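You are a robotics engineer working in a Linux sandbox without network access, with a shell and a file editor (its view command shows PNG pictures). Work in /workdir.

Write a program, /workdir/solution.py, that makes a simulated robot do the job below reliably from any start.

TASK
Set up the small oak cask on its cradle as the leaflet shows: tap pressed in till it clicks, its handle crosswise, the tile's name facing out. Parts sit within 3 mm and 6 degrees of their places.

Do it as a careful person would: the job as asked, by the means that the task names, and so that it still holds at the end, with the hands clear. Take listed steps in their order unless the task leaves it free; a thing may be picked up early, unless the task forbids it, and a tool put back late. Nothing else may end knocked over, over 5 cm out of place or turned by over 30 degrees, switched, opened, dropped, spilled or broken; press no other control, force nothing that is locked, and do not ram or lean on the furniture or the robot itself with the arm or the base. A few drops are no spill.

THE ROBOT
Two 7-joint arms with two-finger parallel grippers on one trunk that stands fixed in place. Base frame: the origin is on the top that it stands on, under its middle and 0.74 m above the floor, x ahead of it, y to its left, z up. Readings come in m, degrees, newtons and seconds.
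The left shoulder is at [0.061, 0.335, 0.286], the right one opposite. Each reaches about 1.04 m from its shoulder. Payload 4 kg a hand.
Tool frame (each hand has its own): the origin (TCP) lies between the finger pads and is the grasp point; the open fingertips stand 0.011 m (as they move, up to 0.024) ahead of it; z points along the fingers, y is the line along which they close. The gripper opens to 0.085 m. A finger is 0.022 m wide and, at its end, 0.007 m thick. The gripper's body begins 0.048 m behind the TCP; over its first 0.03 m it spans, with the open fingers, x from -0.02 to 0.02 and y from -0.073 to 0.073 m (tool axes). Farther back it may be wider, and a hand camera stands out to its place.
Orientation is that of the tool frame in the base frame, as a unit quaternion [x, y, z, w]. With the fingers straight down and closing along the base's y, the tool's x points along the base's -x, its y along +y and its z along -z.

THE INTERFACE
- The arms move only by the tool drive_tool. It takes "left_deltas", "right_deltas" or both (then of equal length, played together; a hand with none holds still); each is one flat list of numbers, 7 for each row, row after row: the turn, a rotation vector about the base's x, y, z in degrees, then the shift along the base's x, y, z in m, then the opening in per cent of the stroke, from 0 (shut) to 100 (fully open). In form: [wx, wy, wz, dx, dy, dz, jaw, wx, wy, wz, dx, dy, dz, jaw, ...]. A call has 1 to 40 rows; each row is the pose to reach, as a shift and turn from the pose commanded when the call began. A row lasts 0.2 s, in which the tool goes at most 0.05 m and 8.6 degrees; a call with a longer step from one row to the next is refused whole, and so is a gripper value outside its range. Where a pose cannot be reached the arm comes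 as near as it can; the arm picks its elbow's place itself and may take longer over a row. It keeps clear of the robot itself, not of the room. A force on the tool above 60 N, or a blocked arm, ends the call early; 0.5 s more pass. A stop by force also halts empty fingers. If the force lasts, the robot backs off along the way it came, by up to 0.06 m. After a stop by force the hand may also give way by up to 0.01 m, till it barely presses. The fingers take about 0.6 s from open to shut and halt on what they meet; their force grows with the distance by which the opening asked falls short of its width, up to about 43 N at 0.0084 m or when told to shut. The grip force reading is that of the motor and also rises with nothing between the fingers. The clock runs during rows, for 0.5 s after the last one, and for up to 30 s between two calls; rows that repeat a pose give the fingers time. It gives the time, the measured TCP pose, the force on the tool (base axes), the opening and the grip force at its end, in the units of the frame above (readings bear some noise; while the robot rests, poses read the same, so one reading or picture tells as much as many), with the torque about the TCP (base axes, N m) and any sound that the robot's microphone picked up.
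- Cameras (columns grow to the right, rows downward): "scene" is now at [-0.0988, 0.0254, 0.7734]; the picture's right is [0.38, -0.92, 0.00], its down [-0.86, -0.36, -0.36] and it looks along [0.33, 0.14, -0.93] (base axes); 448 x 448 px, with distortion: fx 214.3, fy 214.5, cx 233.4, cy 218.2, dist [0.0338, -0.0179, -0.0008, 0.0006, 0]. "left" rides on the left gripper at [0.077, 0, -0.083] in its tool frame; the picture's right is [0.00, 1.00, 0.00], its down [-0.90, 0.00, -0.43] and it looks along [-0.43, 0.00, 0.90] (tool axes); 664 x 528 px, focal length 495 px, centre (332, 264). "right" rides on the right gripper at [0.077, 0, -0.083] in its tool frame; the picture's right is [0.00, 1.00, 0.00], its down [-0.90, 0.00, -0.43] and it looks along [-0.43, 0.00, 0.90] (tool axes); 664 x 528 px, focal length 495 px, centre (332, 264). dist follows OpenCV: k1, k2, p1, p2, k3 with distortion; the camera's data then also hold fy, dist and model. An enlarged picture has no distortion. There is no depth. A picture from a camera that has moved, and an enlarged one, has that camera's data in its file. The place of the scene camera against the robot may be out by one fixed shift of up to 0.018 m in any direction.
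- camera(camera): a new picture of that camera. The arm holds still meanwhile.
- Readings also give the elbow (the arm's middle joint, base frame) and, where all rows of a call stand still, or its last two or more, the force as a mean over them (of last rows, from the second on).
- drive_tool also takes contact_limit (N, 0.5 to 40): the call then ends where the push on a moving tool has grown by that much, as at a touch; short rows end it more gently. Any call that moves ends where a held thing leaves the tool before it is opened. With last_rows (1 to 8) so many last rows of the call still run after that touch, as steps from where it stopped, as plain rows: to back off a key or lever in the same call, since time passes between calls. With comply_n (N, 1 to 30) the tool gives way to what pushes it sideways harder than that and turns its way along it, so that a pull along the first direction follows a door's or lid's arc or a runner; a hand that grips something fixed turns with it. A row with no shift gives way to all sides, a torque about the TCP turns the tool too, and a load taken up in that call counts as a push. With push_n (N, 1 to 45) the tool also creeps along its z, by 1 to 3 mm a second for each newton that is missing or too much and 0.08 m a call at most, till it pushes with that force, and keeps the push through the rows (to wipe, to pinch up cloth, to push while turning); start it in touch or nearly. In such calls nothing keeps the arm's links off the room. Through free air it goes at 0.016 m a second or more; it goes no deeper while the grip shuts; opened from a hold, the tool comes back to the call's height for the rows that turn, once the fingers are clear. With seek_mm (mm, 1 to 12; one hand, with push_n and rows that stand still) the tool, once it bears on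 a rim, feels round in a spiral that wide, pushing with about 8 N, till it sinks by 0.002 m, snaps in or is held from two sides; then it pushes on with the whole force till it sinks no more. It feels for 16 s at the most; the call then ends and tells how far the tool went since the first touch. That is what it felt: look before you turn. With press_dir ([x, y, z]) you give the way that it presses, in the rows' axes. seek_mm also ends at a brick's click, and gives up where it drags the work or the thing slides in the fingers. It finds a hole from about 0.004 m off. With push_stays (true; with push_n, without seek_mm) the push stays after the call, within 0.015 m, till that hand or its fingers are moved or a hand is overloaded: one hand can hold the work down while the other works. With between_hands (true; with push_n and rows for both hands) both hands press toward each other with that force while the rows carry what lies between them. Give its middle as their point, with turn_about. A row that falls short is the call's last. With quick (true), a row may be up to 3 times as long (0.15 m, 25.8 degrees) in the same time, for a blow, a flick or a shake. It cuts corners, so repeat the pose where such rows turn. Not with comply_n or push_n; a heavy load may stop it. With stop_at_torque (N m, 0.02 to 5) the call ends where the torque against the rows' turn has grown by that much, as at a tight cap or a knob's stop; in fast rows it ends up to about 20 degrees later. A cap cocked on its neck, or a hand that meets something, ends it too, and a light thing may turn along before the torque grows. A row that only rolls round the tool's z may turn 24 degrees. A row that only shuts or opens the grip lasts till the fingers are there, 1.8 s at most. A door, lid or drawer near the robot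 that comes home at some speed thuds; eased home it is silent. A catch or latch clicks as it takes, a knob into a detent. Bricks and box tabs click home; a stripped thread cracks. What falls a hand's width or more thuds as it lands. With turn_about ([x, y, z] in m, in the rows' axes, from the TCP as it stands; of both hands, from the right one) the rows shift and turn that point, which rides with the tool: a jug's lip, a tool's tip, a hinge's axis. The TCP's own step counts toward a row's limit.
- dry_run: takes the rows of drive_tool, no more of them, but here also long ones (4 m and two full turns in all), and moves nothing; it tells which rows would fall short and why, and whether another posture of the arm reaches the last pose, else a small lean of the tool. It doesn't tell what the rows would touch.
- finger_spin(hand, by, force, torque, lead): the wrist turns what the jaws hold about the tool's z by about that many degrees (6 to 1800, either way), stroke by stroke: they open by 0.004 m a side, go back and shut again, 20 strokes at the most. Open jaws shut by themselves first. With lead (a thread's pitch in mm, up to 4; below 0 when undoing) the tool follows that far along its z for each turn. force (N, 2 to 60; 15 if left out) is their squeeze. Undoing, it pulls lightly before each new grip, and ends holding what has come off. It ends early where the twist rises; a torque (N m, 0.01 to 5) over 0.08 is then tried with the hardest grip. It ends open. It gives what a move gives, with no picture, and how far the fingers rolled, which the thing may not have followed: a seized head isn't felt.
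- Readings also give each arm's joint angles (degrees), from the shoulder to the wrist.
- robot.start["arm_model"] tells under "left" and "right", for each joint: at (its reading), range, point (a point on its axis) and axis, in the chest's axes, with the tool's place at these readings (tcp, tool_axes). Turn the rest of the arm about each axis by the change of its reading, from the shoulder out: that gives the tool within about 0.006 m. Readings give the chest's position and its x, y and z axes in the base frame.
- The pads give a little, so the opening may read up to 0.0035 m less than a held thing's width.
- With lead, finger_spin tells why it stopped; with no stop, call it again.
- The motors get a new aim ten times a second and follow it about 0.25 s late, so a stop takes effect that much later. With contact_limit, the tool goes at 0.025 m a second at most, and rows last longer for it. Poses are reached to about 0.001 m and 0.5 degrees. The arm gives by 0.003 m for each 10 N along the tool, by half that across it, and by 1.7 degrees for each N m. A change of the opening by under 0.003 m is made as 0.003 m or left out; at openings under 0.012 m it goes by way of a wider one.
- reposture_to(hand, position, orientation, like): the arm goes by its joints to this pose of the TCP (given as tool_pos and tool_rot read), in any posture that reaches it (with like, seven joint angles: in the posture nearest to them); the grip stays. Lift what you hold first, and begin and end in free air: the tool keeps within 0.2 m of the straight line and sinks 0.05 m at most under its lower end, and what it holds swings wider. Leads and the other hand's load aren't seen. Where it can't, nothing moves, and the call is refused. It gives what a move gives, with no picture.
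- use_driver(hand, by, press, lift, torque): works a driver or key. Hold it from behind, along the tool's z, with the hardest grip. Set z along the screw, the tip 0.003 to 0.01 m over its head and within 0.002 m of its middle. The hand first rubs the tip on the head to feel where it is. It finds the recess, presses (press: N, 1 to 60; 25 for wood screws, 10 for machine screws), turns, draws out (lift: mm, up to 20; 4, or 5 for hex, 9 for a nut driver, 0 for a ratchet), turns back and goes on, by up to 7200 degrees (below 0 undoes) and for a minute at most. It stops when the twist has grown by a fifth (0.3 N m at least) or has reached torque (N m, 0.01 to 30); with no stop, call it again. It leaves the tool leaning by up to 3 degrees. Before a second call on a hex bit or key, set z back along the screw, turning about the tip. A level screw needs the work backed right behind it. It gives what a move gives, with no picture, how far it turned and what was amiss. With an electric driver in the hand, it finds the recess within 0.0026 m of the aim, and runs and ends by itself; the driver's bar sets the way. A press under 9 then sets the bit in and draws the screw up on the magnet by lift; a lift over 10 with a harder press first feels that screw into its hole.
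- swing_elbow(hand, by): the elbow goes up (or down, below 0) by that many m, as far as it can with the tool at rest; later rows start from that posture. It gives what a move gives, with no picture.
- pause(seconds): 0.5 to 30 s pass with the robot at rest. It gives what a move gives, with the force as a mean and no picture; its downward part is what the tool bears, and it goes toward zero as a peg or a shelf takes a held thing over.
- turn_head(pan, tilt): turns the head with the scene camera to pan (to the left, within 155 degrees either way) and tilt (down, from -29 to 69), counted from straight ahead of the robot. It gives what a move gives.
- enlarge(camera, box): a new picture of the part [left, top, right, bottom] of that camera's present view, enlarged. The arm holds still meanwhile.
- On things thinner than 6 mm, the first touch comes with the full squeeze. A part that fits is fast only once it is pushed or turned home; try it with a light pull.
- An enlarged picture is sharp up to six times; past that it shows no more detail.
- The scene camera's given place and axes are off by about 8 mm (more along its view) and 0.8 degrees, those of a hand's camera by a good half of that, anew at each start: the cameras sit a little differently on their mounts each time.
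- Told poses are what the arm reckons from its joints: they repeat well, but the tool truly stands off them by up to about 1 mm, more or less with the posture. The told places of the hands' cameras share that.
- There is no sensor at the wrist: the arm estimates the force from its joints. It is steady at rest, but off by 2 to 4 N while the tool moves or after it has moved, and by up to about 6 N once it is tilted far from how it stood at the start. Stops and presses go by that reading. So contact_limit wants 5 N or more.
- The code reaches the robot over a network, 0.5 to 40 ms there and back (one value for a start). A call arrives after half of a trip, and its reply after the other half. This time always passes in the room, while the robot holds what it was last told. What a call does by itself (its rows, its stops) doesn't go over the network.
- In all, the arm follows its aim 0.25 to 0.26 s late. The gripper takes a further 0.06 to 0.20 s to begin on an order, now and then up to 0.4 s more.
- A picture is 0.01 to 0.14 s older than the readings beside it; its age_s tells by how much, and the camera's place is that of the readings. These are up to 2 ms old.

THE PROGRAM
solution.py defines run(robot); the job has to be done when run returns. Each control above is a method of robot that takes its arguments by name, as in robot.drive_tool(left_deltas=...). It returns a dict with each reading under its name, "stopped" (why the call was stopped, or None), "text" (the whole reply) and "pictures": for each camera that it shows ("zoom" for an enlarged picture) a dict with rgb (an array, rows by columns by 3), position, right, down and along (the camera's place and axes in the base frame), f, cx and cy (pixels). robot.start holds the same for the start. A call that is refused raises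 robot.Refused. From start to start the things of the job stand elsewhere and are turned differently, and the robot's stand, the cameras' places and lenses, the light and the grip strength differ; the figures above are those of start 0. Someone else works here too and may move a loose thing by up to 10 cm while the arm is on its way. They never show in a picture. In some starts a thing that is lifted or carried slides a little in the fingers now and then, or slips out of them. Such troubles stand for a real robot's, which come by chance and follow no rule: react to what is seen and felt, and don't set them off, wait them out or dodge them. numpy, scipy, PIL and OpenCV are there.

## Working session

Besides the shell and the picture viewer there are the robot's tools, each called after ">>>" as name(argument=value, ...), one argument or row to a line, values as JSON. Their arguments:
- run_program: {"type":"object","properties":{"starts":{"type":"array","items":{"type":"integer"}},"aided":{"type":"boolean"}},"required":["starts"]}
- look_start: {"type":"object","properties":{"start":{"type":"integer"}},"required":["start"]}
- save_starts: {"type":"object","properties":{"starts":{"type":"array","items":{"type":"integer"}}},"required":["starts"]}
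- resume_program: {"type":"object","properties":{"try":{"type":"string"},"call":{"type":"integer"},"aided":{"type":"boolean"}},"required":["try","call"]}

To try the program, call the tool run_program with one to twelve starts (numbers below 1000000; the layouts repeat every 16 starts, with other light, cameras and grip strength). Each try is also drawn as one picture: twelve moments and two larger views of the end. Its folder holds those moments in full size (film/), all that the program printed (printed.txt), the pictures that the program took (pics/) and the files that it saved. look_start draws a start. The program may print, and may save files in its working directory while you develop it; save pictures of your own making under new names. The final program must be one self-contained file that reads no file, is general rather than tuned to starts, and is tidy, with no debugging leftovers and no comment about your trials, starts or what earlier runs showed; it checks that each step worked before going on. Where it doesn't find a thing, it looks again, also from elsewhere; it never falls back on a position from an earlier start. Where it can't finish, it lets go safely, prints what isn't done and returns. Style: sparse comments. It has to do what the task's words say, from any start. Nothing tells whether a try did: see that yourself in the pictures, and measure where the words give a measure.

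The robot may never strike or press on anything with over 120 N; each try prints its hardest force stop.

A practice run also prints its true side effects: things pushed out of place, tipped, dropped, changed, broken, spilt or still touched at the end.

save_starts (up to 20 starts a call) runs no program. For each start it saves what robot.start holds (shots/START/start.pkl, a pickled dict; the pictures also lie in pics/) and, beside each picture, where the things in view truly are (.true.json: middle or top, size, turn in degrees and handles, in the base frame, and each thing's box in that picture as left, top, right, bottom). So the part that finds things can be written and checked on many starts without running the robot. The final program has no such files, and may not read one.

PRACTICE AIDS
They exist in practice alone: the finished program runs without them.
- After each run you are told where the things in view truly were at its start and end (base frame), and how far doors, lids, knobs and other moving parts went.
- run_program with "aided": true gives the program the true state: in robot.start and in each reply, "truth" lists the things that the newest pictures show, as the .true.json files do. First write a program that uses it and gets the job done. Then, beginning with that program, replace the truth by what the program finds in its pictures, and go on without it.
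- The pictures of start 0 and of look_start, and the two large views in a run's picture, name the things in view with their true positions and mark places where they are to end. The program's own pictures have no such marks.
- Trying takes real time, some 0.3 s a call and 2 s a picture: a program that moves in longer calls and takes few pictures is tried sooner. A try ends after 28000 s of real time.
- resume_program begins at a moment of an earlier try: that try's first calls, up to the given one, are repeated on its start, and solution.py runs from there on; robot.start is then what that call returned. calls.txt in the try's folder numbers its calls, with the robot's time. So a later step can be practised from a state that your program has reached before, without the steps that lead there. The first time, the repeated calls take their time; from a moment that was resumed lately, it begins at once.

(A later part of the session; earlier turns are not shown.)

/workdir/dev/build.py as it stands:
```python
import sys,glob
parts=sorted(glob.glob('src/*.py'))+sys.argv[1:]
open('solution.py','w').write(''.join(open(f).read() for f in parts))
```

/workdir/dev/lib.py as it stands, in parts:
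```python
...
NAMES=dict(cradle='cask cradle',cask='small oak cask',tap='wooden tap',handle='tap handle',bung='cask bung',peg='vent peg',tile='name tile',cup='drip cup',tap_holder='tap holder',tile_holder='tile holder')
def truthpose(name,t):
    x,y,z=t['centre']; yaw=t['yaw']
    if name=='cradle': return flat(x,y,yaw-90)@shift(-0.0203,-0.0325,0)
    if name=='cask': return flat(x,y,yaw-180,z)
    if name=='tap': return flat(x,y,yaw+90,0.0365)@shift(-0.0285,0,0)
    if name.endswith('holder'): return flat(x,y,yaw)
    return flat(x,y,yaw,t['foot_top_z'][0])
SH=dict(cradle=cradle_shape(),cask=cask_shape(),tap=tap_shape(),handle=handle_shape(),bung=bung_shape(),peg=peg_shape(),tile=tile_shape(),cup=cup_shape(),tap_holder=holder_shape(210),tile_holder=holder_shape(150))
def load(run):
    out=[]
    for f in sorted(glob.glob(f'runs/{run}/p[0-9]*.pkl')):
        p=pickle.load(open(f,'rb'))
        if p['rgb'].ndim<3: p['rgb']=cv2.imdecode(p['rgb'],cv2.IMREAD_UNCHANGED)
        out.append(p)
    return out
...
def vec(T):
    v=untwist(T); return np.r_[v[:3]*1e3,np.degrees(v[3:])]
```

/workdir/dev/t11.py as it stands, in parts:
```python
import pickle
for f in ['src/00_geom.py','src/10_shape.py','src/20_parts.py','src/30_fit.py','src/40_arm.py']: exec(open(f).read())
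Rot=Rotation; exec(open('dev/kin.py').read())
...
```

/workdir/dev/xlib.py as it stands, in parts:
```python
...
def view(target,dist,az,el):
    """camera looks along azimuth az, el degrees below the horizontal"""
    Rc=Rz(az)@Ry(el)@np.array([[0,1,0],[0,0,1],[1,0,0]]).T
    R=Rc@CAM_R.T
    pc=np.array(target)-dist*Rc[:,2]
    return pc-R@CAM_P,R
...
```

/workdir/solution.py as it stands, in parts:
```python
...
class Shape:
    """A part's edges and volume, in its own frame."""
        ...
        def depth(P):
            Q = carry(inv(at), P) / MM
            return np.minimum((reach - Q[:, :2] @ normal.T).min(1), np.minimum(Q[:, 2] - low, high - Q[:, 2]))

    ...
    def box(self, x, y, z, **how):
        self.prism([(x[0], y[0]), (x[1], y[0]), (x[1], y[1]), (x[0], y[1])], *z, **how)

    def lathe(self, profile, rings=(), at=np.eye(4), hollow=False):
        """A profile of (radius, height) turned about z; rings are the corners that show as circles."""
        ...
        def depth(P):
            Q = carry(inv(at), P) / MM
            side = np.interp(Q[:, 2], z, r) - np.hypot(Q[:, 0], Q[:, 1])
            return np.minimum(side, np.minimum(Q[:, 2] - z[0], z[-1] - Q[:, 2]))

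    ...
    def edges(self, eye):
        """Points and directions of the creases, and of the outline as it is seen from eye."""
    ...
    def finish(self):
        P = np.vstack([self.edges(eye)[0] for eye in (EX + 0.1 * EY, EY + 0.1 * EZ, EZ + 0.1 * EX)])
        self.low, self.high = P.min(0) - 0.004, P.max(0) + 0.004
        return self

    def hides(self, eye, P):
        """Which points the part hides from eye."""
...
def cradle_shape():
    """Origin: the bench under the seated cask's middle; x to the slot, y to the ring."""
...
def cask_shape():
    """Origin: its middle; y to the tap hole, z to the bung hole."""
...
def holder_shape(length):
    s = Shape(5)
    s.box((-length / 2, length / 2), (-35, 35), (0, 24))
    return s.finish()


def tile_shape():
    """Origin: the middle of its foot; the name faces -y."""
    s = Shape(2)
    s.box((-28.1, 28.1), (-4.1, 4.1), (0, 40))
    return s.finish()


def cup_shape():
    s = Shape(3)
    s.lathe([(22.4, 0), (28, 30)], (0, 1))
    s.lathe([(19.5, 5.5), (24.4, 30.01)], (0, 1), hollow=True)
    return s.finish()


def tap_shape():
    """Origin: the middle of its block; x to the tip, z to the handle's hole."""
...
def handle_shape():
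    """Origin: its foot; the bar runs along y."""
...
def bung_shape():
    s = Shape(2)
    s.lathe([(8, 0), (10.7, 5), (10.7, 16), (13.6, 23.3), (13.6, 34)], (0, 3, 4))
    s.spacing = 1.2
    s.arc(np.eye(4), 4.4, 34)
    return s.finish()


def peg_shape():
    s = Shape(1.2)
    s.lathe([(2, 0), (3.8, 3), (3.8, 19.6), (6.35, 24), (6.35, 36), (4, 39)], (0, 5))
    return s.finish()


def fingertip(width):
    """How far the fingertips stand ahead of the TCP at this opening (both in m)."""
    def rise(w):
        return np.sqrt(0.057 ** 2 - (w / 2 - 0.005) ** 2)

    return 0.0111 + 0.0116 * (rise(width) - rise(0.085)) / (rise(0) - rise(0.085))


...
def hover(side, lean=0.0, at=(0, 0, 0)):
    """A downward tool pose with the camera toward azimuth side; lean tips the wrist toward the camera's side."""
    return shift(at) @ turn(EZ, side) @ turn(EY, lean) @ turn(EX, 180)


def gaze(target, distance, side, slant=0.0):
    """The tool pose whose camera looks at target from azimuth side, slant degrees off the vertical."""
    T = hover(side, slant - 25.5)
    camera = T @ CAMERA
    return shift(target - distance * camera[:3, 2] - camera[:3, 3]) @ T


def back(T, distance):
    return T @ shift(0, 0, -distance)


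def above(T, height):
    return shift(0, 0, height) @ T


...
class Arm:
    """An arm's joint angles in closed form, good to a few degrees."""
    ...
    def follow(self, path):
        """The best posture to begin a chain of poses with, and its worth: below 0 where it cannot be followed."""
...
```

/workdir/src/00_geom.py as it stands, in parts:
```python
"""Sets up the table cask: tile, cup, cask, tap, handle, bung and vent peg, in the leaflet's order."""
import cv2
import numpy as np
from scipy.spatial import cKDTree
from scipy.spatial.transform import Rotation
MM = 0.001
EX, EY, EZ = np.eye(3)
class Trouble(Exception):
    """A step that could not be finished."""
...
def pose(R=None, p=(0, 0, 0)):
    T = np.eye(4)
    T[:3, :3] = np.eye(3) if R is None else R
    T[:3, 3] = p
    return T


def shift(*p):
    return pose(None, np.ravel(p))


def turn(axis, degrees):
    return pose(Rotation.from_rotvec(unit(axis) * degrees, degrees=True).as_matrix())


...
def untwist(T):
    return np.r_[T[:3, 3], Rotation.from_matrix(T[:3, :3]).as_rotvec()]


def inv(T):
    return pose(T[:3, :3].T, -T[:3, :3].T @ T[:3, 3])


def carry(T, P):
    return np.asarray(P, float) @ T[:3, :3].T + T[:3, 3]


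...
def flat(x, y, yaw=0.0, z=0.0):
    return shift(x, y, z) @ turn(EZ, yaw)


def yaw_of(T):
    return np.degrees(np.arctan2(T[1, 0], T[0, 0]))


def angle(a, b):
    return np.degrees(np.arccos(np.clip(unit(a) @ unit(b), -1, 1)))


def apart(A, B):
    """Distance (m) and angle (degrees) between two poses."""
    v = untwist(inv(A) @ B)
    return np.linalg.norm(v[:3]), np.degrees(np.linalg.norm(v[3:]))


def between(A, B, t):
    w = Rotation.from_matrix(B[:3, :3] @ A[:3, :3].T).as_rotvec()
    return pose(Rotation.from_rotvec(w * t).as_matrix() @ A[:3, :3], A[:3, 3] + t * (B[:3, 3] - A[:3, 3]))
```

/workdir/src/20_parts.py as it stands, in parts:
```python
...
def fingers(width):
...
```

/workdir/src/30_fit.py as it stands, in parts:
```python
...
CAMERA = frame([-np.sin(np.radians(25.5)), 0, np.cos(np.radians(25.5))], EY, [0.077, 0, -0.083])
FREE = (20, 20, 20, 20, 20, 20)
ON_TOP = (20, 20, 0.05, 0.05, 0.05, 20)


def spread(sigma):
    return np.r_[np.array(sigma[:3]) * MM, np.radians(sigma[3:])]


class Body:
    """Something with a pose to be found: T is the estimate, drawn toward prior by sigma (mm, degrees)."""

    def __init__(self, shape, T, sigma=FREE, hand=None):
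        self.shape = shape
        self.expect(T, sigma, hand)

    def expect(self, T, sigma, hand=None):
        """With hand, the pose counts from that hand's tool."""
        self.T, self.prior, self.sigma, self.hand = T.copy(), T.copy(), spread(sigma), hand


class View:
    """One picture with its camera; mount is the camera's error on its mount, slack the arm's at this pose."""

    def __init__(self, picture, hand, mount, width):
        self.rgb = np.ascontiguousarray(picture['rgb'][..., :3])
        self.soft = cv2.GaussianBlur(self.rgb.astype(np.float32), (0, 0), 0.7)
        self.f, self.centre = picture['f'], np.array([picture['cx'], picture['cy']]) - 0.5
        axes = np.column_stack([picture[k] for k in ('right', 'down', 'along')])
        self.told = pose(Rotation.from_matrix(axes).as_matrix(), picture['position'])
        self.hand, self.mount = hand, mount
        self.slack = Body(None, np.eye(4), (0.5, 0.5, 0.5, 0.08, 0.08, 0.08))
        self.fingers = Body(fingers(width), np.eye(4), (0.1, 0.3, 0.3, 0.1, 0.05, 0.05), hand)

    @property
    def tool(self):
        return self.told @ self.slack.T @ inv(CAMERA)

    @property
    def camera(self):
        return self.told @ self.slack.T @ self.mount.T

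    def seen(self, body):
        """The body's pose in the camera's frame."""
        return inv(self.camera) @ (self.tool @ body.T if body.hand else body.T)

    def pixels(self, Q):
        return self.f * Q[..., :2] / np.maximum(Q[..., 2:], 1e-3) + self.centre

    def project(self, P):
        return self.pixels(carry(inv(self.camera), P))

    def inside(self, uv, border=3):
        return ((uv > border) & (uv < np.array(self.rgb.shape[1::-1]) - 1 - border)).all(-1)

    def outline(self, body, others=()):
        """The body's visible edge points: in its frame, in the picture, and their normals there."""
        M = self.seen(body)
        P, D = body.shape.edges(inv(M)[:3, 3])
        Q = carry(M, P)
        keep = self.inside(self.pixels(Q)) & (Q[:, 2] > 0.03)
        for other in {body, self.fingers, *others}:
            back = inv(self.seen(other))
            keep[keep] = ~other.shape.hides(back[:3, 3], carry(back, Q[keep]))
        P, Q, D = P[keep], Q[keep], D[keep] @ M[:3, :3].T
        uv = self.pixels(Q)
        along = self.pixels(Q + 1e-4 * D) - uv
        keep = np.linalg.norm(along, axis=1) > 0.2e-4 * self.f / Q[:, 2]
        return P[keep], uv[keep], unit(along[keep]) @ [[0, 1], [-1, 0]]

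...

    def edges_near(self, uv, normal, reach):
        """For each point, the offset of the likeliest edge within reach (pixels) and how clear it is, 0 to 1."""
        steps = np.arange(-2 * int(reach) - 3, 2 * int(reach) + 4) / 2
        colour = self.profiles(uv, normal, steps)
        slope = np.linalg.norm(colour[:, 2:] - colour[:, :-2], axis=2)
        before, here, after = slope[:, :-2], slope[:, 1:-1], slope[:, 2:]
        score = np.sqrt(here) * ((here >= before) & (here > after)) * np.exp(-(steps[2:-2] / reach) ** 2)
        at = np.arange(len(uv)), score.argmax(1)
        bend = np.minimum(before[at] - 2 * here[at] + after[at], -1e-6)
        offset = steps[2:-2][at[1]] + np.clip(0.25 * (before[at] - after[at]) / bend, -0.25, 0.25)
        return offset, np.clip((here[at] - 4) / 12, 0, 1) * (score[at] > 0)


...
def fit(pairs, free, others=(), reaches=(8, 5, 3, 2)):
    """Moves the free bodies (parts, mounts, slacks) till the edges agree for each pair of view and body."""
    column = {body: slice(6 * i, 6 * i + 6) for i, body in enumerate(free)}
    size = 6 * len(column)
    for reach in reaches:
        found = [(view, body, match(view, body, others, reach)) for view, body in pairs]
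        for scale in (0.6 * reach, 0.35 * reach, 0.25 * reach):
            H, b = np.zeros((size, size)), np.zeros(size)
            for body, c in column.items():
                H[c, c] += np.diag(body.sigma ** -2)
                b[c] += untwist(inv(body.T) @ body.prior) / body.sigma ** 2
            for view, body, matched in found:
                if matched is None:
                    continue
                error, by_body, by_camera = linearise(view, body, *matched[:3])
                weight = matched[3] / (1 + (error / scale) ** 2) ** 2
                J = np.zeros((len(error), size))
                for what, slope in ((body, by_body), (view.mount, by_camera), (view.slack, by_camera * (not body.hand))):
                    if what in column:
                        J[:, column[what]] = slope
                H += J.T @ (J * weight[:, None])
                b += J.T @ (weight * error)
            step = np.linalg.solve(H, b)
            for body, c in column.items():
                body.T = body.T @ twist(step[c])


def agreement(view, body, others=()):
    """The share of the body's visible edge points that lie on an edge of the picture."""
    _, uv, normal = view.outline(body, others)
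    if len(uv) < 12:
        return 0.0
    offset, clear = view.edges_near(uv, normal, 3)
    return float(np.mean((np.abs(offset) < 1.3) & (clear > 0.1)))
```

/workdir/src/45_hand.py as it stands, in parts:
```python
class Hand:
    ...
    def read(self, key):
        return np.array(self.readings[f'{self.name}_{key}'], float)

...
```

```bash
cd /workdir && python3 - <<'E'
s=open('src/30_fit.py').read()
s=s.replace("""from scipy""","""from scipy""")
s=s.replace("""        self.slack = Body(None, np.eye(4), (0.5, 0.5, 0.5, 0.08, 0.08, 0.08))
        self.fingers = Body(fingers(width), np.eye(4), (0.1, 0.3, 0.3, 0.1, 0.05, 0.05), hand)
""","""        self.slack = Body(None, np.eye(4), (0.6, 0.6, 0.6, 0.12, 0.12, 0.12))
        self.fingers = Body(fingers(width), np.eye(4), hand=hand)
""")
s=s.replace("""    def edges_near(self""","""    @cached_property
    def warmth(self):
        \"\"\"How much redder than the bench each pixel is.\"\"\"
        ratio = np.log((self.soft[..., 0] + 4) / (self.soft[..., 2] + 4))
        pale = ratio[(ratio > -0.15) & (ratio < 0.55) & (self.soft[..., 1] > 0.5 * np.median(self.soft[..., 1]))]
        return cv2.blur(ratio - (np.median(pale) if pale.size else 0.25), (3, 3))

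    @cached_property
    def ridges(self):
        \"\"\"For eight directions, how clear an edge passes near each pixel.\"\"\"
        gx, gy = (cv2.Sobel(np.sqrt(self.soft), cv2.CV_32F, *d, scale=1 / 8) for d in ((1, 0), (0, 1)))
        a, b = (gx * gx - gy * gy).sum(2), 2 * (gx * gy).sum(2)
        size = np.hypot(a, b) + 1e-9
        clear = size / (size + 0.2 ** 2)
        turns = np.arange(8) * np.pi / 4
        maps = [(clear * np.maximum((a * np.cos(t) + b * np.sin(t)) / size, 0) ** 2).astype(np.float32) for t in turns]
        return np.array([cv2.GaussianBlur(cv2.dilate(m, np.ones((5, 5))), (0, 0), 1.5) for m in maps])

    def sample(self, image, uv, *layer):
        u, v = np.moveaxis(np.clip(np.rint(uv).astype(int), 0, np.array(self.rgb.shape[1::-1]) - 1), -1, 0)
        return image[(*layer, v, u)]

    def rate(self, body, shifts, points=80):
        \"\"\"How well the body's edges would agree for each of these shifts (camera axes).\"\"\"
        M = self.seen(body)
        P, _, normal = self.outline(body, whole=True)
        if len(P) < 12:
            return np.zeros(len(shifts))
        some = np.linspace(0, len(P) - 1, min(points, len(P))).astype(int)
        layer = np.rint(np.arctan2(normal[some, 1], normal[some, 0]) * 8 / np.pi).astype(int) % 8
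        uv = self.pixels(carry(M, P[some]) + shifts[:, None])
        return np.where(self.inside(uv), self.sample(self.ridges, uv, layer), 0.25).mean(1)

    def edges_near(self""")
s=s.replace("""    def outline(self, body, others=()):""","""    def outline(self, body, others=(), whole=False):""")
s=s.replace("""        keep = self.inside(self.pixels(Q)) & (Q[:, 2] > 0.03)
        for other in {body, self.fingers, *others}:
""","""        keep = (whole | self.inside(self.pixels(Q))) & (Q[:, 2] > 0.03)
        for other in {body} if whole and not body.hand else {body, self.fingers, *others}:
""")
open('src/30_fit.py','w').write(s)
s=open('src/00_geom.py').read()
s=s.replace('import cv2\n','from functools import cached_property\n\nimport cv2\n')
open('src/00_geom.py','w').write(s)
E
cat > src/35_find.py <<'E'


# ---------------------------------------------------------------- finding things

def grid(*axes):
    return np.stack(np.meshgrid(*axes, indexing='ij'), -1).reshape(-1, len(axes))


def seat_camera(view):
    """Finds the camera's place on its mount from the fingers in the picture."""
    steps = np.arange(-10, 10.1, 0.8) * MM
    shifts = grid(steps, steps, steps)
    view.mount.T = shift(-shifts[view.rate(view.fingers, shifts, 120).argmax()])
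    fit([(view, view.fingers)], [view.mount], reaches=(4, 3, 2))


def search(view, body, rests, warmth, centre, radius, others=()):
    """Looks for a body lying in one of its rest poses within radius of centre; gives its agreement and pose."""
    steps = np.arange(-radius, radius, 0.005 * (view.camera[2, 3] - centre[2]) + 0.0005)
    spots = centre + grid(steps, steps, [0])
    middle = (body.shape.low + body.shape.high) / 2
    uv = view.project(above_all(spots, carry(rests[0], middle)[2]))
    tinted = cv2.blur(((view.warmth > warmth[0]) & (view.warmth < warmth[1])).astype(np.float32), (15, 15))
    spots = spots[view.inside(uv) & (view.sample(tinted, uv) > 0.2)]
    trial, guesses = Body(body.shape, np.eye(4)), []
    cells = np.floor(spots[:, :2] / 0.15)
    for cell in np.unique(cells, axis=0):
        near = spots[(cells == cell).all(1)]
        mean = near.mean(0)
        for rest in rests:
            trial.T = shift(mean - carry(rest, middle) * [1, 1, 0]) @ rest
            rating = view.rate(trial, (near - mean) @ view.camera[:3, :3], 60)
            guesses.append((rating.max(), shift(near[rating.argmax()] - mean) @ trial.T))
    results = []
    for _, T in sorted(guesses, key=lambda guess: -guess[0])[:8]:
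        trial.expect(T, body.sigma / spread((1,) * 6))
        fit([(view, trial)], [trial], others, (8, 5, 3))
        results.append((agreement(view, trial, others), trial.T))
    return max(results, key=lambda result: result[0], default=(0.0, None))


def above_all(P, height):
    return P + [0, 0, height]


def turned(rest, step, span=360, middle=0):
    return [turn(EZ, middle + yaw) @ rest for yaw in np.arange(-span / 2, span / 2, step)]
E
cat > dev/t14.py <<'E'
exec(open('dev/lib.py').read())
I=np.eye(4)
SP=dict(cradle=(turned(I,5),(.1,1.2)),cask=(turned(shift(0,0,.074),8,180),(.2,1.2)),cup=([I],(.55,2)),tap_holder=(turned(I,5,180,90),(-2,-.35)),tile_holder=(turned(I,6,180,90),(-2,-.35)))
for s in (16,23,24,27,31,18):
    ps=load(f'010_start{s}'); tr=ps[-1]['truth']
    for h in ('left','right'):
        M=Body(None,np.eye(4),(4,4,4,.5,.5,.5))
        V=[View(p,h,M,p['width']) for p in ps if p['hand']==h]
        seat_camera(V[0]); line=f'{s} {h} {vec(M.T)} {agreement(V[0],V[0].fingers):.2f}'
        print(line)
        for k,v in enumerate(V[:2 if h=='right' else 1]):
            line='    '
            for n,(rests,w) in SP.items():
                t=time.time()
                a,T=search(v,Body(SH[n],I,(20,20,3,.3,.3,20)),rests,w,np.array([.25,.2 if h=='right' else .5,0]),.45)
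                if T is None: line+=f'{n}: none; '; continue
                e=vec(inv(truthpose(n,tr[NAMES[n]]))@T)
                line+=f'{n} {a:.2f} {np.linalg.norm(e[:3]):.0f}mm {e[5]:.0f}d {time.time()-t:.1f}s; '
            print(line)
E
python3 dev/t14.py
```

```text
16 left [-1.06  1.65 -1.49 -0.21 -0.18 -0.51] 1.00
    cradle 0.39 62mm 90d 14.0s; cask 0.40 370mm -82d 2.4s; cup 0.62 402mm -95d 0.1s; tap_holder 0.99 2mm 1d 0.4s; tile_holder 0.92 537mm 5d 0.4s; 
16 right [ 1.15  3.35 -0.29  0.22 -0.42 -0.42] 0.99
    cradle 0.82 2mm 0d 17.0s; cask 0.95 2mm 0d 2.9s; cup 0.96 1mm -98d 0.1s; tap_holder 0.71 539mm -4d 0.8s; tile_holder 0.99 2mm 0d 0.7s; 
    cradle 0.88 2mm 0d 16.0s; cask 0.97 1mm 0d 2.9s; cup 0.59 504mm -96d 0.1s; tap_holder 0.95 2mm 1d 0.6s; tile_holder 0.99 2mm 0d 0.4s; 
23 left [ 2.05  0.47 -1.32 -0.14 -0.5   0.  ] 1.00
    cradle 0.82 3mm -0d 14.7s; cask 0.26 205mm -104d 2.5s; cup 0.50 343mm -64d 0.1s; tap_holder 0.82 2mm 0d 0.5s; tile_holder 0.87 528mm 38d 0.4s; 
23 right [ 0.25  1.28  4.38  0.16 -0.12 -0.15] 0.99
    cradle 0.82 1mm -0d 18.0s; cask 0.30 188mm -16d 3.0s; cup 0.97 1mm -70d 0.1s; tap_holder 0.66 483mm -37d 0.7s; tile_holder 0.84 1mm -1d 0.6s; 
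    cradle 0.84 1mm -0d 18.2s; cask 0.97 1mm -0d 2.8s; cup 0.95 0mm -72d 0.1s; tap_holder 0.90 535mm -39d 0.6s; tile_holder 0.96 484mm 38d 0.5s; 
24 left [-0.58  1.21  3.12  0.11  0.02  0.3 ] 1.00
    cradle 0.39 237mm 170d 19.7s; cask 0.37 192mm 66d 3.3s; cup 0.63 369mm -106d 0.2s; tap_holder 0.99 2mm -0d 0.6s; tile_holder 0.92 588mm 54d 0.4s; 
24 right [-3.18  2.1  -9.1   0.37 -0.16 -0.01] 1.00
    cradle 0.82 3mm -0d 21.9s; cask 0.93 1mm -0d 3.6s; cup 0.92 0mm -102d 0.2s; tap_holder 0.74 599mm -55d 1.0s; tile_holder 0.98 1mm -1d 0.8s; 
    cradle 0.90 1mm -0d 21.3s; cask 0.98 1mm 0d 3.5s; cup 0.50 327mm -111d 0.2s; tap_holder 0.96 2mm -1d 0.6s; tile_holder 0.62 539mm 54d 0.5s; 
27 left [ 2.62 -0.4  -0.09  0.23 -0.04  0.25] 0.99
    cradle 0.85 3mm 0d 16.4s; cask 0.29 200mm 94d 2.7s; cup 0.72 393mm -104d 0.1s; tap_holder 1.00 2mm -0d 0.5s; tile_holder 0.87 668mm 13d 0.4s; 
27 right [-2.69  5.74  1.14  0.03  0.28 -0.54] 0.99
    cradle 0.85 3mm 0d 19.9s; cask 0.93 3mm -0d 2.7s; cup 1.00 3mm -100d 0.1s; tap_holder 0.73 614mm -13d 0.7s; tile_holder 0.97 3mm -0d 0.5s; 
    cradle 0.88 4mm -0d 18.8s; cask 0.99 3mm -0d 2.6s; cup 0.92 4mm -101d 0.1s; tap_holder 0.99 671mm -13d 0.6s; tile_holder 0.99 4mm -0d 0.5s; 
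31 left [-4.62 -0.02  6.34 -0.08 -0.53  0.47] 1.00
    cradle 0.87 2mm 0d 14.5s; cask 0.31 361mm 92d 2.3s; cup 0.41 196mm -56d 0.1s; tap_holder 0.99 2mm 0d 0.5s; tile_holder 0.89 616mm -25d 0.4s; 
31 right [-7.72 -1.21 -1.28 -0.38 -0.12  0.59] 1.00
    cradle 0.85 2mm 0d 18.8s; cask 0.97 2mm 0d 3.1s; cup 0.98 1mm -65d 0.1s; tap_holder 0.71 559mm 25d 0.7s; tile_holder 1.00 1mm 0d 0.6s; 
    cradle 0.88 2mm 0d 19.4s; cask 0.98 1mm 0d 3.0s; cup 0.92 1mm -64d 0.1s; tap_holder 0.99 614mm 25d 0.8s; tile_holder 0.99 2mm 0d 0.6s; 
18 left [ 1.41 -0.05  6.96 -0.47  0.14 -0.15] 1.00
    cradle 0.81 3mm -0d 13.4s; cask 0.37 254mm -123d 2.2s; cup 0.39 294mm -79d 0.1s; tap_holder 0.99 2mm 0d 0.6s; tile_holder 0.85 601mm -16d 0.5s; 
18 right [ 0.73  1.31  0.09 -0.19  0.06 -0.3 ] 0.96
    cradle 0.91 1mm 0d 18.5s; cask 0.94 2mm 0d 2.7s; cup 0.95 2mm -82d 0.1s; tap_holder 0.69 556mm 16d 0.8s; tile_holder 0.98 2mm 0d 0.6s; 
    cradle 0.93 1mm -0d 17.8s; cask 0.99 2mm 0d 2.8s; cup 0.87 1mm -83d 0.1s; tap_holder 0.87 596mm 16d 0.6s; tile_holder 0.95 3mm 0d 0.5s; 
```

```bash
cd /workdir && python3 - <<'E'
s=open('src/30_fit.py').read()
s=s.replace("""def spread(sigma):
    return np.r_[np.array(sigma[:3]) * MM, np.radians(sigma[3:])]


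""","")
s=s.replace("""FREE = (20, 20, 20, 20, 20, 20)
ON_TOP = (20, 20, 0.05, 0.05, 0.05, 20)
""","")
s=s.replace("""    def __init__(self, shape, T, sigma=FREE, hand=None):
        self.shape = shape
        self.expect(T, sigma, hand)

    def expect(self, T, sigma, hand=None):
        \"\"\"With hand, the pose counts from that hand's tool.\"\"\"
        self.T, self.prior, self.sigma, self.hand = T.copy(), T.copy(), spread(sigma), hand
""","""    def __init__(self, shape, T, sigma=(1,) * 6, hand=None):
        self.shape, self.hand = shape, hand
        self.expect(T, sigma)

    def expect(self, T, sigma):
        self.T, self.prior, self.sigma = T, T, np.r_[np.array(sigma[:3]) * MM, np.radians(sigma[3:])]
""")
s=s.replace('''    """Something with a pose to be found: T is the estimate, drawn toward prior by sigma (mm, degrees)."""''',
'''    """Something with a pose to be found: T is the estimate, drawn toward prior by sigma (mm, degrees).

    The pose counts from the base, or from the tool of the hand that holds it.
    """''')
s=s.replace("""    def __init__(self, picture, hand, mount, width):""","""    def __init__(self, picture, hand):""")
s=s.replace("""        self.hand, self.mount = hand, mount
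""","""        self.hand, self.mount = hand, hand.mount
""").replace("Body(fingers(width), np.eye(4), hand=hand)","Body(fingers(hand.width), np.eye(4), hand=hand)")
s=s.replace("""        return inv(self.camera) @ (self.tool @ body.T if body.hand else body.T)
""","""        if body.hand is self.hand:
            return inv(self.camera) @ self.tool @ body.T
        return inv(self.camera) @ body.place
""")
s=s.replace("""

class View:""","""
    @property
    def place(self):
        return self.hand.tool @ self.T if self.hand else self.T


class View:""").replace("np.radians(sigma[3:])]\n\n\n    @property","np.radians(sigma[3:])]\n\n    @property")
s=s.replace("by_camera * (not body.hand)","by_camera * (body.hand is not view.hand)")
s=s.replace("""                for what, slope in ((body, by_body), (view.mount, by_camera), (view.slack, by_camera * (body.hand is not view.hand))):
""","""                by_arm = by_camera * (body.hand is not view.hand)
                for what, slope in ((body, by_body), (view.mount, by_camera), (view.slack, by_arm)):
""")
open('src/30_fit.py','w').write(s)
E
cat > src/35_find.py <<'E'


# ---------------------------------------------------------------- finding things

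def grid(*axes):
    return np.stack(np.meshgrid(*axes, indexing='ij'), -1).reshape(-1, len(axes))


def seat_camera(view):
    """Finds the camera's place on its mount from the fingers in the picture."""
    steps = np.arange(-14, 14.1, 0.8) * MM
    shifts = grid(steps, steps, steps)
    view.mount.T = shift(-shifts[view.rate(view.fingers, shifts, 60).argmax()])
    fit([(view, view.fingers)], [view.mount], reaches=(4, 3, 2))


def search(view, part, rests, centre, radius, others=()):
    """Looks for a part in one of its rest poses within radius of centre; gives its agreement and pose."""
    steps = np.arange(-radius, radius, 0.005 * view.camera[2, 3] + 0.0005)
    spots = grid(centre[0] + steps, centre[1] + steps, [0])
    middle = (part.shape.low + part.shape.high) / 2
    uv = view.project(spots + carry(rests[0], middle) * EZ)
    tinted = cv2.blur(((view.warmth > part.warmth[0]) & (view.warmth < part.warmth[1])).astype(np.float32), (15, 15))
    spots = spots[view.inside(uv) & (view.sample(tinted, uv) > 0.2)]
    trial, guesses = Body(part.shape, np.eye(4)), []
    cells = np.floor((spots[:, :2] - centre[:2]) / 0.2 + 0.5)
    for cell in np.unique(cells, axis=0):
        near = spots[(cells == cell).all(1)]
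        mean = near.mean(0)
        for rest in rests:
            trial.T = shift(mean - carry(rest, middle) * [1, 1, 0]) @ rest
            rating = view.rate(trial, (near - mean) @ view.camera[:3, :3], 60)
            guesses.append((rating.max(), shift(near[rating.argmax()] - mean) @ trial.T))
    results = []
    for _, T in sorted(guesses, key=lambda guess: -guess[0])[:8]:
        trial.expect(T, (5, 5, 2, 1, 1, 5))
        fit([(view, trial)], [trial], others, (8, 5, 3))
        shown = len(view.outline(trial, others)[0]) / max(len(view.outline(trial, whole=True)[0]), 1)
        results.append((agreement(view, trial, others) * min(1, shown / 0.8), trial.T))
    return max(results, key=lambda result: result[0], default=(0.0, None))


def turned(rest, step, span=360, middle=0):
    return [turn(EZ, middle + yaw) @ rest for yaw in np.arange(-span / 2, span / 2, step)]
E
cat > src/45_hand.py <<'E'


def hull(width):
    """Points on a gripper's outside (tool frame), and how much nearer than the rest each may come to a thing."""
    def block(x, y, z):
        axes = [np.linspace(a, b, int(abs(b - a) / 11) + 2) for a, b in (x, y, z)]
        P = grid(*axes)
        return P[sum(np.isin(P[:, i], axes[i][[0, -1]]) for i in range(3)) > 0]

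    def barrel(radius, z):
        a, h = grid(np.arange(24) * np.pi / 12, np.arange(*z, 15)).T
        return np.c_[radius * np.cos(a), radius * np.sin(a), h]

    half, tip = width / MM / 2, fingertip(width) / MM
    pads = np.vstack([block((-9, 9), (s * half, s * (half + 6.6)), (tip - 37, tip - 1.5)) for s in (1, -1)])
    body = np.vstack([*(block((-9, 9), (s * (half + 3), s * (half + 17)), (tip - 60, tip - 25)) for s in (1, -1)),
                      block((-20, 20), (-45 - 0.66 * half, 45 + 0.66 * half), (-78, -46)),
                      block((-60, -30), (-20, 20), (-110, -70)), block((55, 95), (-22, 22), (-102, -60)),
                      block((30, 76), (-45, 45), (-170, -130)), barrel(40, (-150, -70)), barrel(48, (-370, -150))])
    return np.vstack([pads, body]) * MM, np.r_[np.full(len(pads), 0.008), np.zeros(len(body))]


class Hand:
    """One arm with its gripper and camera."""
    CRUISE = 0.29

    def __init__(self, robot, name, readings):
        self.robot, self.name, self.readings = robot, name, readings
        self.arm = Arm(robot.start, name)
        self.mount = Body(None, np.eye(4), (4, 4, 4, 0.5, 0.5, 0.5))
        self.bias = np.eye(4)
        self.lag = np.zeros(3)
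        self.jaw = 100

    def call(self, control, **arguments):
        reply = getattr(self.robot, control)(**arguments)
        self.readings.update(reply)
        return reply

    def read(self, key):
        return np.array(self.readings[f'{self.name}_{key}'], float)

    @property
    def told(self):
        return pose(Rotation.from_quat(self.read('tool_rot')).as_matrix(), self.read('tool_pos'))

    @property
    def tool(self):
        """The told pose, corrected by the last picture."""
        return self.told @ self.bias

    @property
    def width(self):
        return float(self.read('grip_width'))

    def deltas(self, rows, begin):
        turns = [Rotation.from_matrix(T[:3, :3] @ begin[:3, :3].T).as_rotvec(degrees=True) for T in rows]
        return [float(v) for w, T in zip(turns, rows) for v in (*w, *(T[:3, 3] - begin[:3, 3]), self.jaw)]

    def drive(self, rows, begin, **how):
        return self.call('drive_tool', **{f'{self.name}_deltas': self.deltas(rows, begin)}, **how)

    def move(self, *way, step=0.035, swing=7.0, opening=None, **how):
        """Drives the tool straight from pose to pose; tells whether it got there."""
        if opening is not None:
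            self.jaw = float(np.clip(opening / 0.085 * 100, 0, 100))
        begin = shift(self.lag) @ self.tool
        rows = interpolate([begin, *way], step, swing)
        rows.append(rows[-1])
        self.lag = np.zeros(3)
        for i in range(0, len(rows), 40):
            if self.drive(rows[i:i + 40], begin, **how)['stopped']:
                return False
            begin = rows[i:i + 40][-1]
        distance, degrees = apart(self.tool, begin)
        if distance < 0.002:
            self.lag = (begin - self.tool)[:3, 3] / 2
        return distance < 0.004 and degrees < 3

    def nudge(self, offset, step=0.002, **how):
        """Shifts the commanded pose, whatever the tool bears against."""
        self.lag = np.zeros(3)
        return self.drive(interpolate([np.eye(4), shift(offset)], step, 1) + [shift(offset)] * 2, np.eye(4), **how)

    def open(self, opening):
        self.jaw = float(np.clip(opening / 0.085 * 100, 0, 100))
        self.drive([np.eye(4)] * 3, np.eye(4))

    def travel(self, path):
        """Goes over everything to the first pose of path, in a posture that can follow the rest."""
        over = above(path[0], max(0, self.CRUISE - path[0][2, 3]))
        posture, _ = self.arm.follow([over, *path])
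        if self.tool[2, 3] < self.CRUISE - 0.02:
            self.move(above(self.tool, self.CRUISE - self.tool[2, 3]))
        self.bias, self.lag = np.eye(4), np.zeros(3)
        try:
            self.call('reposture_to', hand=self.name, position=over[:3, 3].tolist(), like=posture.tolist(),
                      orientation=Rotation.from_matrix(over[:3, :3]).as_quat().tolist())
        except self.robot.Refused as why:
            print('refused', why)
            self.move(over)
        return apart(self.tool, path[0])[0] < 0.003 or self.move(path[0])

    def look(self):
        return View(self.call('camera', camera=self.name)['pictures'][self.name], self)
E
cat >> src/00_geom.py <<'E'


def interpolate(way, step, swing):
    """Poses along way, at most step (m) and swing (degrees) apart, and closer at either end."""
    marks = np.r_[0, np.cumsum([max(d / step, a / swing, 1e-6) for d, a in map(apart, way, way[1:])])]
    speed = np.ones(int(np.ceil(marks[-1])) + 2 * (marks[-1] > 1))
    speed[[0, -1]] = 0.5
    rows = []
    for s in np.interp(np.cumsum(speed) / speed.sum() * marks[-1], marks, range(len(way))):
        i = min(int(s), len(way) - 2)
        rows.append(between(way[i], way[i + 1], s - i))
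    return rows
E
cat > src/50_bench.py <<'E'


# ---------------------------------------------------------------- what is on the bench

STANDING = (3, 3, 0.05, 0.05, 0.05, 2)
SEATED = (0.7, 0.7, 0.4, 1.5, 1.5, 1.5)
BLUE, BROWN, PALE = (-2, -0.35), (0.12, 1.2), (-0.7, 0.6)
UPRIGHT = np.eye(4)


class Part(Body):
    """A thing of the job; it stands on the bench in one of its rest poses, or sits in a seat of its support."""

    def __init__(self, name, shape, warmth, rests=(UPRIGHT,), support=None, seat=None):
        super().__init__(shape, shift(0, 0, -1))
        self.name, self.warmth, self.rests = name, warmth, rests
        self.sit(support, seat, SEATED if support else STANDING)

    def sit(self, support, seat, play, now=None):
        self.hand, self.support, self.seat, self.play = None, support, seat, play
        self.relative = seat if now is None else now

    def chain(self):
        return [*self.support.chain(), self] if self.support else [self]

    def predict(self):
        if self.support:
            self.expect(self.support.place @ self.seat, self.play)
            self.T = self.support.place @ self.relative
        else:
            self.expect(self.T, self.play)

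    def stand(self, T):
        """Takes T, put square on the bench, as its pose."""
        rest = min(self.rests, key=lambda rest: apart(pose(rest[:3, :3]), pose(T[:3, :3]))[1])
        self.sit(None, None, STANDING)
        self.T = flat(T[0, 3], T[1, 3], yaw_of(T @ inv(rest))) @ rest


def fixtures(start):
    """The camera pole's foot and the arms' columns."""
    s = Shape(20)
    s.lathe([(47, 0), (47, 30), (38, 31), (38, 80)])
    s.box((-100, 75), (-30, 30), (78, 96), at=turn(EZ, start.get('head pan, tilt', [0])[0]))
    s.lathe([(30, 96), (22, 400)], at=shift(-0.02, 0, 0))
    for y in (0.33, -0.33):
        s.lathe([(48, 0), (48, 200), (62, 230), (62, 340)], at=shift(0.06, y, 0))
    return Body(s.finish(), np.eye(4))


class Bench:
    """The hands, the parts, and what the cameras have shown of them."""

    def __init__(self, robot):
        readings = dict(robot.start)
        self.left, self.right = Hand(robot, 'left', readings), Hand(robot, 'right', readings)
        self.fixtures = fixtures(robot.start)
        self.cradle = Part('cradle', cradle_shape(), BROWN, turned(UPRIGHT, 5, 90))
        self.cask = Part('cask', cask_shape(), BROWN, turned(shift(0, 0, 0.074), 8, 176))
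        self.cup = Part('cup', cup_shape(), (0.55, 2))
        self.tile_holder = Part('tile holder', holder_shape(150), BLUE, turned(UPRIGHT, 6, 180, 90))
        self.tap_holder = Part('tap holder', holder_shape(210), BLUE, turned(UPRIGHT, 5, 180, 90))
        self.tile = Part('tile', tile_shape(), PALE, support=self.tile_holder, seat=shift(-0.03, 0, 0.014))
        self.peg = Part('vent peg', peg_shape(), BROWN, support=self.tile_holder, seat=shift(0.045, 0, 0.013))
        self.tap = Part('tap', tap_shape(), PALE, support=self.tap_holder,
                        seat=flat(-0.0345, 0, 180, 0.0365) @ turn(EY, 2))
        self.handle = Part('handle', handle_shape(), BROWN, support=self.tap_holder, seat=shift(0.02, 0, 0.01))
        self.bung = Part('bung', bung_shape(), PALE, support=self.tap_holder, seat=shift(0.075, 0, 0.014))
        self.parts = [self.cradle, self.cask, self.cup, self.tile_holder, self.tap_holder,
                      self.tile, self.tap, self.handle, self.bung, self.peg]

    def follow_supports(self):
        for part in self.parts:
            if part.support:
                part.predict()

    def clearance(self, points, allowance=0.0, without=()):
        """The least distance of these points from the bench and what is on it, up to 0.03 m."""
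        room = np.minimum(points[:, 2], 0.03)
        for body in (self.fixtures, *self.parts):
            local = carry(inv(body.place), points)
            near = ((local > body.shape.low - 0.03) & (local < body.shape.high + 0.03)).all(1)
            if body not in without and near.any():
                room[near] = np.minimum(room[near], -body.shape.depth(local[near]) * MM)
        return (room + allowance).min()

    def room_for(self, tool, width, without=()):
        points, allowance = hull(width)
        return self.clearance(carry(tool, points), allowance, without)

    def in_sight(self, tool, point, without=()):
        eye = (tool @ CAMERA)[:3, 3]
        return not any(part.shape.hides(*carry(inv(part.place), [eye]), carry(inv(part.place), [point]))[0]
                       for part in self.parts if part not in without)

    def see(self, hand, *wanted, view=None):
        """Fits these parts and their supports to a new picture; gives each one's agreement with it."""
        view = view or hand.look()
        parts = list(dict.fromkeys(link for part in wanted for link in part.chain()))
        before = {part: part.T for part in parts}
        for part in parts:
            part.predict()
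            fit([(view, part)], [part, view.slack], self.parts, (10, 6, 4) if part is parts[0] else (7, 4))
        good = [part for part in parts if agreement(view, part, self.parts) > 0.3]
        fit([(view, part) for part in good], [*good, view.slack], self.parts, (3, 2, 2))
        scores = {part: agreement(view, part, self.parts) for part in parts}
        for part in parts:
            if part not in good:
                part.T = part.support.place @ part.relative if part.support else before[part]
            elif part.support:
                part.relative = inv(part.support.place) @ part.T
        hand.bias = inv(hand.told) @ view.tool
        self.follow_supports()
        self.view = view
        return scores

    def discover(self, view, part, centre, radius):
        score, T = search(view, part, part.rests, centre, radius)
        if score < 0.68:
            return False
        part.stand(T)
        self.follow_supports()
        return True

    def survey(self, hand, wanted, viewpoints):
        """Finds each wanted part about the middle of its area, and with the same pictures the camera's mount."""
        views, missing = [], dict(wanted)
        for viewpoint in viewpoints:
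            hand.travel([gaze(*viewpoint)])
            views.append(hand.look())
            if len(views) == 1:
                seat_camera(views[0])
            missing = {part: area for part, area in missing.items() if not self.discover(views[-1], part, *area)}
            if not missing and len(views) > 2:
                break
        else:
            raise Trouble(f'found no {" or ".join(part.name for part in missing)}')
        pairs = [(view, part) for view in views for part in wanted]
        for part in wanted:
            part.predict()
        fit(pairs, [*wanted, *(view.slack for view in views)], self.parts, (8, 5))
        pairs = [pair for pair in pairs if agreement(*pair, self.parts) > 0.5] + [(view, view.fingers) for view in views]
        fit(pairs, [hand.mount, *wanted, *(view.slack for view in views)], self.parts, (4, 3, 2, 2))
        self.follow_supports()
E
cat > src/60_job.py <<'E'


# ---------------------------------------------------------------- the job

def grip(side, lean, tip, width):
    """The tool's pose on a part, from where its fingertips are (mm)."""
    return back(hover(side, lean, np.array(tip) * MM), fingertip(width * MM))


class Fitting:
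    """How a part is held and where it goes: into seat on its support, from depth (m) above it."""

    def __init__(self, part, hand, width, grips, support, seat, depth, turns=(0,), force=0.0, play=SEATED):
        self.part, self.hand, self.width, self.grips = part, hand, width * MM, grips
        self.support, self.seat, self.depth, self.turns, self.force, self.play = support, seat, depth, turns, force, play
        self.opening = min(self.width + 0.022, 0.085)


ROUND = range(0, 360, 30)


class Job(Bench):
    def __init__(self, robot):
        super().__init__(robot)
        self.home = {self.left: hover(30, 0, (0.36, 0.64, 0.3)), self.right: hover(30, 0, (0.4, -0.25, 0.3))}

    def fittings(self):
        def grips(sides, leans, tip, width):
            return [(grip(side, lean, tip, width), abs(lean - leans[0]) / 4) for side in sides for lean in leans]

        some = (0, -15, 15, -30, 30)
        return {
            self.tile: Fitting(self.tile, self.right, 8.2, grips((0, 180), some, (0, 0, 21), 8),
                               self.cradle, flat(0.088, 0, 90, 0.0108), 0.0132),
            self.cup: Fitting(self.cup, self.right, 55.5, grips(ROUND, some[:3], (0, 0, 12), 55),
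                              self.cradle, shift(0, 0.1163, 0.0108), 0.005, ROUND),
            self.tap: Fitting(self.tap, self.left, 23.6, grips((0,), (-30, -25, -35, -40, -45, -50), (3, 0, -6), 24),
                              self.cask, flat(0, 0.1165, -90, -0.0265), 0.018),
            self.handle: Fitting(self.handle, self.left, 10, grips((90, 270), some, (0, 0, 28), 10),
                                 self.tap, shift(0, 0, -0.004), 0.0154, (0, 180), 12),
            self.bung: Fitting(self.bung, self.left, 27.2, grips(ROUND, some, (0, 0, 22), 27),
                               self.cask, shift(0, 0, 0.046), 0.016, ROUND, 12),
            self.peg: Fitting(self.peg, self.right, 12.7, grips(ROUND, some, (0, 0, 24), 13),
                              self.bung, shift(0, 0, 0.018), 0.016, ROUND, 10)}

    def park(self, hand):
        if apart(hand.tool, self.home[hand])[0] > 0.02:
            hand.travel([self.home[hand]])

    def look_round(self):
        def over(x, y):
            return np.array([x, y, 0])

        self.survey(self.left, {self.tap_holder: (over(0.28, 0.52), 0.26)},
                    [(over(0.27, 0.49), 0.52, 0), (over(0.27, 0.47), 0.44, -70, 15), (over(0.27, 0.47), 0.36, 70, 20),
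                     (over(0.33, 0.68), 0.5, 40), (over(0.35, 0.33), 0.5, -40)])
        self.park(self.left)
        self.survey(self.right, {self.cradle: (over(0.3, 0.17), 0.2), self.cask: (over(0.11, 0.16), 0.16),
                                 self.cup: (over(0.3, -0.08), 0.25), self.tile_holder: (over(0.16, -0.1), 0.22)},
                    [(over(0.24, 0.17), 0.52, 90), (over(0.25, -0.03), 0.54, 30), (over(0.25, 0.12), 0.42, -10, 20),
                     (over(0.25, -0.15), 0.5, 90), (over(0.36, 0.05), 0.55, 0)])

    # ------------------------------------------------------------ small parts

    def plan(self, job):
        """The grip and the seat that leave the most room for gripper, camera and arm."""
        part, rooms, plans = job.part, {}, []

        def room(tool, point):
            key = np.round(tool, 4).tobytes()
            if key not in rooms:
                rooms[key] = min(self.room_for(tool, job.opening, (part,)) / MM, 14)
                rooms[key] -= 10 * (not self.in_sight(back(tool, 0.03), point, (part,)))
            return rooms[key]

        for hold, cost in job.grips:
            for yaw in job.turns:
                seat = job.seat @ turn(EZ, yaw)
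                start, end = part.T @ hold, job.support.place @ seat @ hold
                path = [back(start, 0.05), start, above(start, 0.1), above(between(start, end, 0.5), 0.08), above(end, 0.05), end]
                least = min(room(start, carry(start, 0.01 * EZ)), room(end, carry(end, 0.01 * EZ)))
                if least > 0:
                    worth = job.hand.arm.follow(path)[1]
                    score = least + min(worth, 12) - 100 * (worth < -2) - cost - apart(start, end)[1] / 30
                    plans.append((score, hold, seat, path))
        if not plans or max(plan[0] for plan in plans) < -50:
            raise Trouble(f'no room to take the {part.name}')
        best = max(plans, key=lambda plan: plan[0])
        print('plan', part.name, round(best[0], 1), 'side', yaw_of(best[3][1]).round(), yaw_of(best[3][-1]).round(), 'lean', angle(best[1][:3, 2], -EZ).round())
        return best[1:]

    def take(self, job):
        """Picks the part up; gives the seat that suits the grip, or None where it has to be tried again."""
        part, hand = job.part, job.hand
        hold, seat, path = self.plan(job)
        hand.travel(path)
        if self.see(hand, part)[part] < 0.45:
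            return None
        hand.move(back(part.T @ hold, 0.035), opening=job.opening)
        if not hand.move(part.T @ hold, step=0.005, contact_limit=10):
            hand.move(back(hand.tool, 0.04))
            return None
        self.see(hand, part)
        hand.open(0)
        if abs(hand.width - job.width + 0.001) > 0.003:
            hand.open(job.opening)
            hand.move(back(hand.tool, 0.04))
            return None
        self.hold(hand, part)
        hand.move(above(hand.tool, 0.025), step=0.006)
        return seat

    def hold(self, hand, part):
        T = inv(hand.tool) @ part.T
        T[1, 3] = 0
        part.sit(None, None, (0.5, 0.5, 0.5, 1, 1, 1))
        part.hand, part.T = hand, T

    def carry_to(self, hand, part, goal):
        """Carries the held part to goal over the lowest way that is clear."""
        end = goal @ inv(part.T)
        load = carry(part.T, part.shape.edges(EX + EY + EZ)[0])
        for height in np.arange(max(hand.tool[2, 3], end[2, 3]) + 0.01, 0.34, 0.02):
            way = [above(T, height - T[2, 3]) for T in (hand.tool, end)]
            if all(min(self.room_for(T, hand.width, (part,)), self.clearance(carry(T, load), 0, (part,))) > 0.018
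                   for T in interpolate(way, 0.025, 10)):
                break
        hand.move(*way, end, step=0.025, swing=5)

    def set_in(self, job, seat):
        part, hand = job.part, job.hand

        def tool_at(height):
            return job.support.place @ seat @ shift(0, 0, height) @ inv(part.T)

        self.carry_to(hand, part, job.support.place @ seat @ shift(0, 0, job.depth + 0.025))
        self.see(hand, job.support, part)
        hand.move(tool_at(job.depth + 0.006), step=0.008)
        self.see(hand, job.support, part)
        hand.move(tool_at(job.depth + 0.002), step=0.003)
        hand.move(tool_at(-0.006), step=0.002, contact_limit=10)
        print('left', vec(inv(job.support.place @ seat) @ part.place))
        self.see(hand, job.support, part)
        self.release(job, seat)

    def release(self, job, seat):
        part, hand = job.part, job.hand
        now = inv(job.support.place) @ part.place
        hand.open(job.width + 0.014)
        part.sit(job.support, seat, (1, 1, 3, 2, 2, 3), now)
        part.predict()
        hand.move(back(hand.tool, 0.045), step=0.012)
        self.see(hand, part)

    def fit_part(self, part):
        job = self.fittings()[part]
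        for _ in range(3):
            seat = self.take(job)
            if seat is not None:
                return self.set_in(job, seat)
        raise Trouble(f'could not take the {part.name}')
E
cat > dev/hook.py <<'E'


import pickle
np.set_printoptions(precision=2,suppress=True,linewidth=200)
TRUTH={}; VERBOSE=True
_call=Hand.call
_n=[0]
def vec(T):
    v=untwist(T); return np.r_[v[:3]*1e3,np.degrees(v[3:])]
_log=open('log.txt','w')
_print=print
def print(*a,**k):
    _print(*a,file=_log,flush=True)
def _logged(self,control,**a):
    r=_call(self,control,**a)
    for t in r.get('truth') or []: TRUTH[t['name']]=t
    _n[0]+=1
    if control in('camera','enlarge'):
        p=dict(next(iter(r['pictures'].values()))); p.update(hand=self.name,width=self.width,told=self.told,truth=dict(TRUTH),joints=self.read('joint angles'))
        p['rgb']=cv2.imencode('.png',p['rgb'])[1]
        pickle.dump(p,open(f'p{_n[0]:03d}.pkl','wb'))
    elif VERBOSE:
        extra=[l for l in r['text'].split('\n') if not l.startswith(('time','left_','right_','chest','head pan'))]
        print(f'  {_n[0]}',control[:5],self.name[0],np.round(self.told[:3,3]*1e3,1),'F',r[self.name+'_ft_force'],'w',round(self.width*1e3,1),'J',np.round(self.read('joint angles')).astype(int),r['stopped'] or '',' | '.join(extra)[:300])
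    return r
Hand.call=_logged
_see=Bench.see
def _seen(self,hand,*w,**k):
    old={p:p.place for p in self.parts}
    s=_see(self,hand,*w,**k)
    v=self.view
    print(f'{_n[0]} see',hand.name[0],'slack',vec(v.slack.T))
    for p,a in s.items():
        print(f'      {p.name} {a:.2f} moved',vec(inv(old[p])@p.place),('inhand '+str(vec(p.T)[:3])) if p.hand else ('seat '+str(vec(inv(p.seat)@p.relative))) if p.support else '')
    im=v.rgb[...,::-1].copy()
    for b in [*s,v.fingers]:
        P,uv,n=v.outline(b,self.parts)
        if len(uv)==0: continue
        off,cl=v.edges_near(uv,n,3)
        for q,o,c in zip(uv,off,cl):
            cv2.circle(im,tuple(np.round(q*16).astype(int)),14,(0,255,0) if abs(o)<0.7 and c>0.1 else (0,255,255) if abs(o)<1.3 and c>.1 else (0,0,255),-1,cv2.LINE_AA,4)
    cv2.putText(im,str(_n[0]),(4,20),0,0.7,(255,255,0),2)
    cv2.imwrite(f'v{_n[0]:03d}.jpg',im)
    pickle.dump(dict(mount=hand.mount.T,slack=v.slack.T,parts={p.name:(p.T,p.hand and p.hand.name,p.place) for p in self.parts},seen=[p.name for p in s]),open(f's{_n[0]:03d}.pkl','wb'))
    return s
Bench.see=_seen
E
cat > dev/e8.py <<'E'

def run(robot):
    j=Job(robot); j.look_round()
    print(vec(j.left.mount.T),vec(j.right.mount.T))
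    j.fit_part(j.tile); j.fit_part(j.cup)
E
python3 dev/build.py dev/hook.py dev/e8.py && python3 -c "import ast;ast.parse(open('/workdir/solution.py').read())"
```

```text
(no output)
```

>>> run_program(
  starts=[1],
  aided=true,
)

```text
start 1: the program ran to its end; ended at 117 s after 53 calls; force stops 0; side effects: none; picture: runs/011_start1/film.png
truly, at the start (base frame, m): cask cradle middle [0.356, 0.202, 0.042], turned 90.0 degrees; name tile middle [0.147, -0.108, 0.034], turned 58.0 degrees; drip cup middle [0.377, -0.094, 0.015], turned 62.0 degrees; small oak cask middle [0.159, 0.125, 0.074], turned -167.0 degrees; tap handle middle [0.324, 0.578, 0.032], turned 110.0 degrees; cask bung middle [0.305, 0.629, 0.031], turned 110.0 degrees; vent peg middle [0.187, -0.045, 0.033], turned 58.0 degrees; wooden tap middle [0.352, 0.5, 0.028], turned -160.0 degrees; tap holder middle [0.33, 0.559, 0.012], turned 110.0 degrees; cask chock middle [0.159, 0.125, 0.02], turned 103.0 degrees; tile holder middle [0.163, -0.083, 0.012], turned 58.0 degrees
truly, at the end (base frame, m): cask cradle middle [0.356, 0.203, 0.042], turned 90.0 degrees; name tile middle [0.423, 0.169, 0.034], turned 90.0 degrees; drip cup middle [0.336, 0.286, 0.027], turned 62.0 degrees; small oak cask middle [0.159, 0.125, 0.074], turned -167.0 degrees; tap handle middle [0.324, 0.578, 0.032], turned 110.0 degrees; cask bung middle [0.305, 0.629, 0.031], turned 110.0 degrees; vent peg middle [0.187, -0.045, 0.033], turned 58.0 degrees; wooden tap middle [0.352, 0.5, 0.028], turned -160.0 degrees; cask chock middle [0.159, 0.125, 0.02], turned 103.0 degrees; tap holder middle [0.33, 0.559, 0.012], turned 110.0 degrees; tile holder middle [0.163, -0.083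, 0.012], turned 58.0 degrees; cask leaflet middle [-0.098, 0.347, 0.133], turned 89.0 degrees
```

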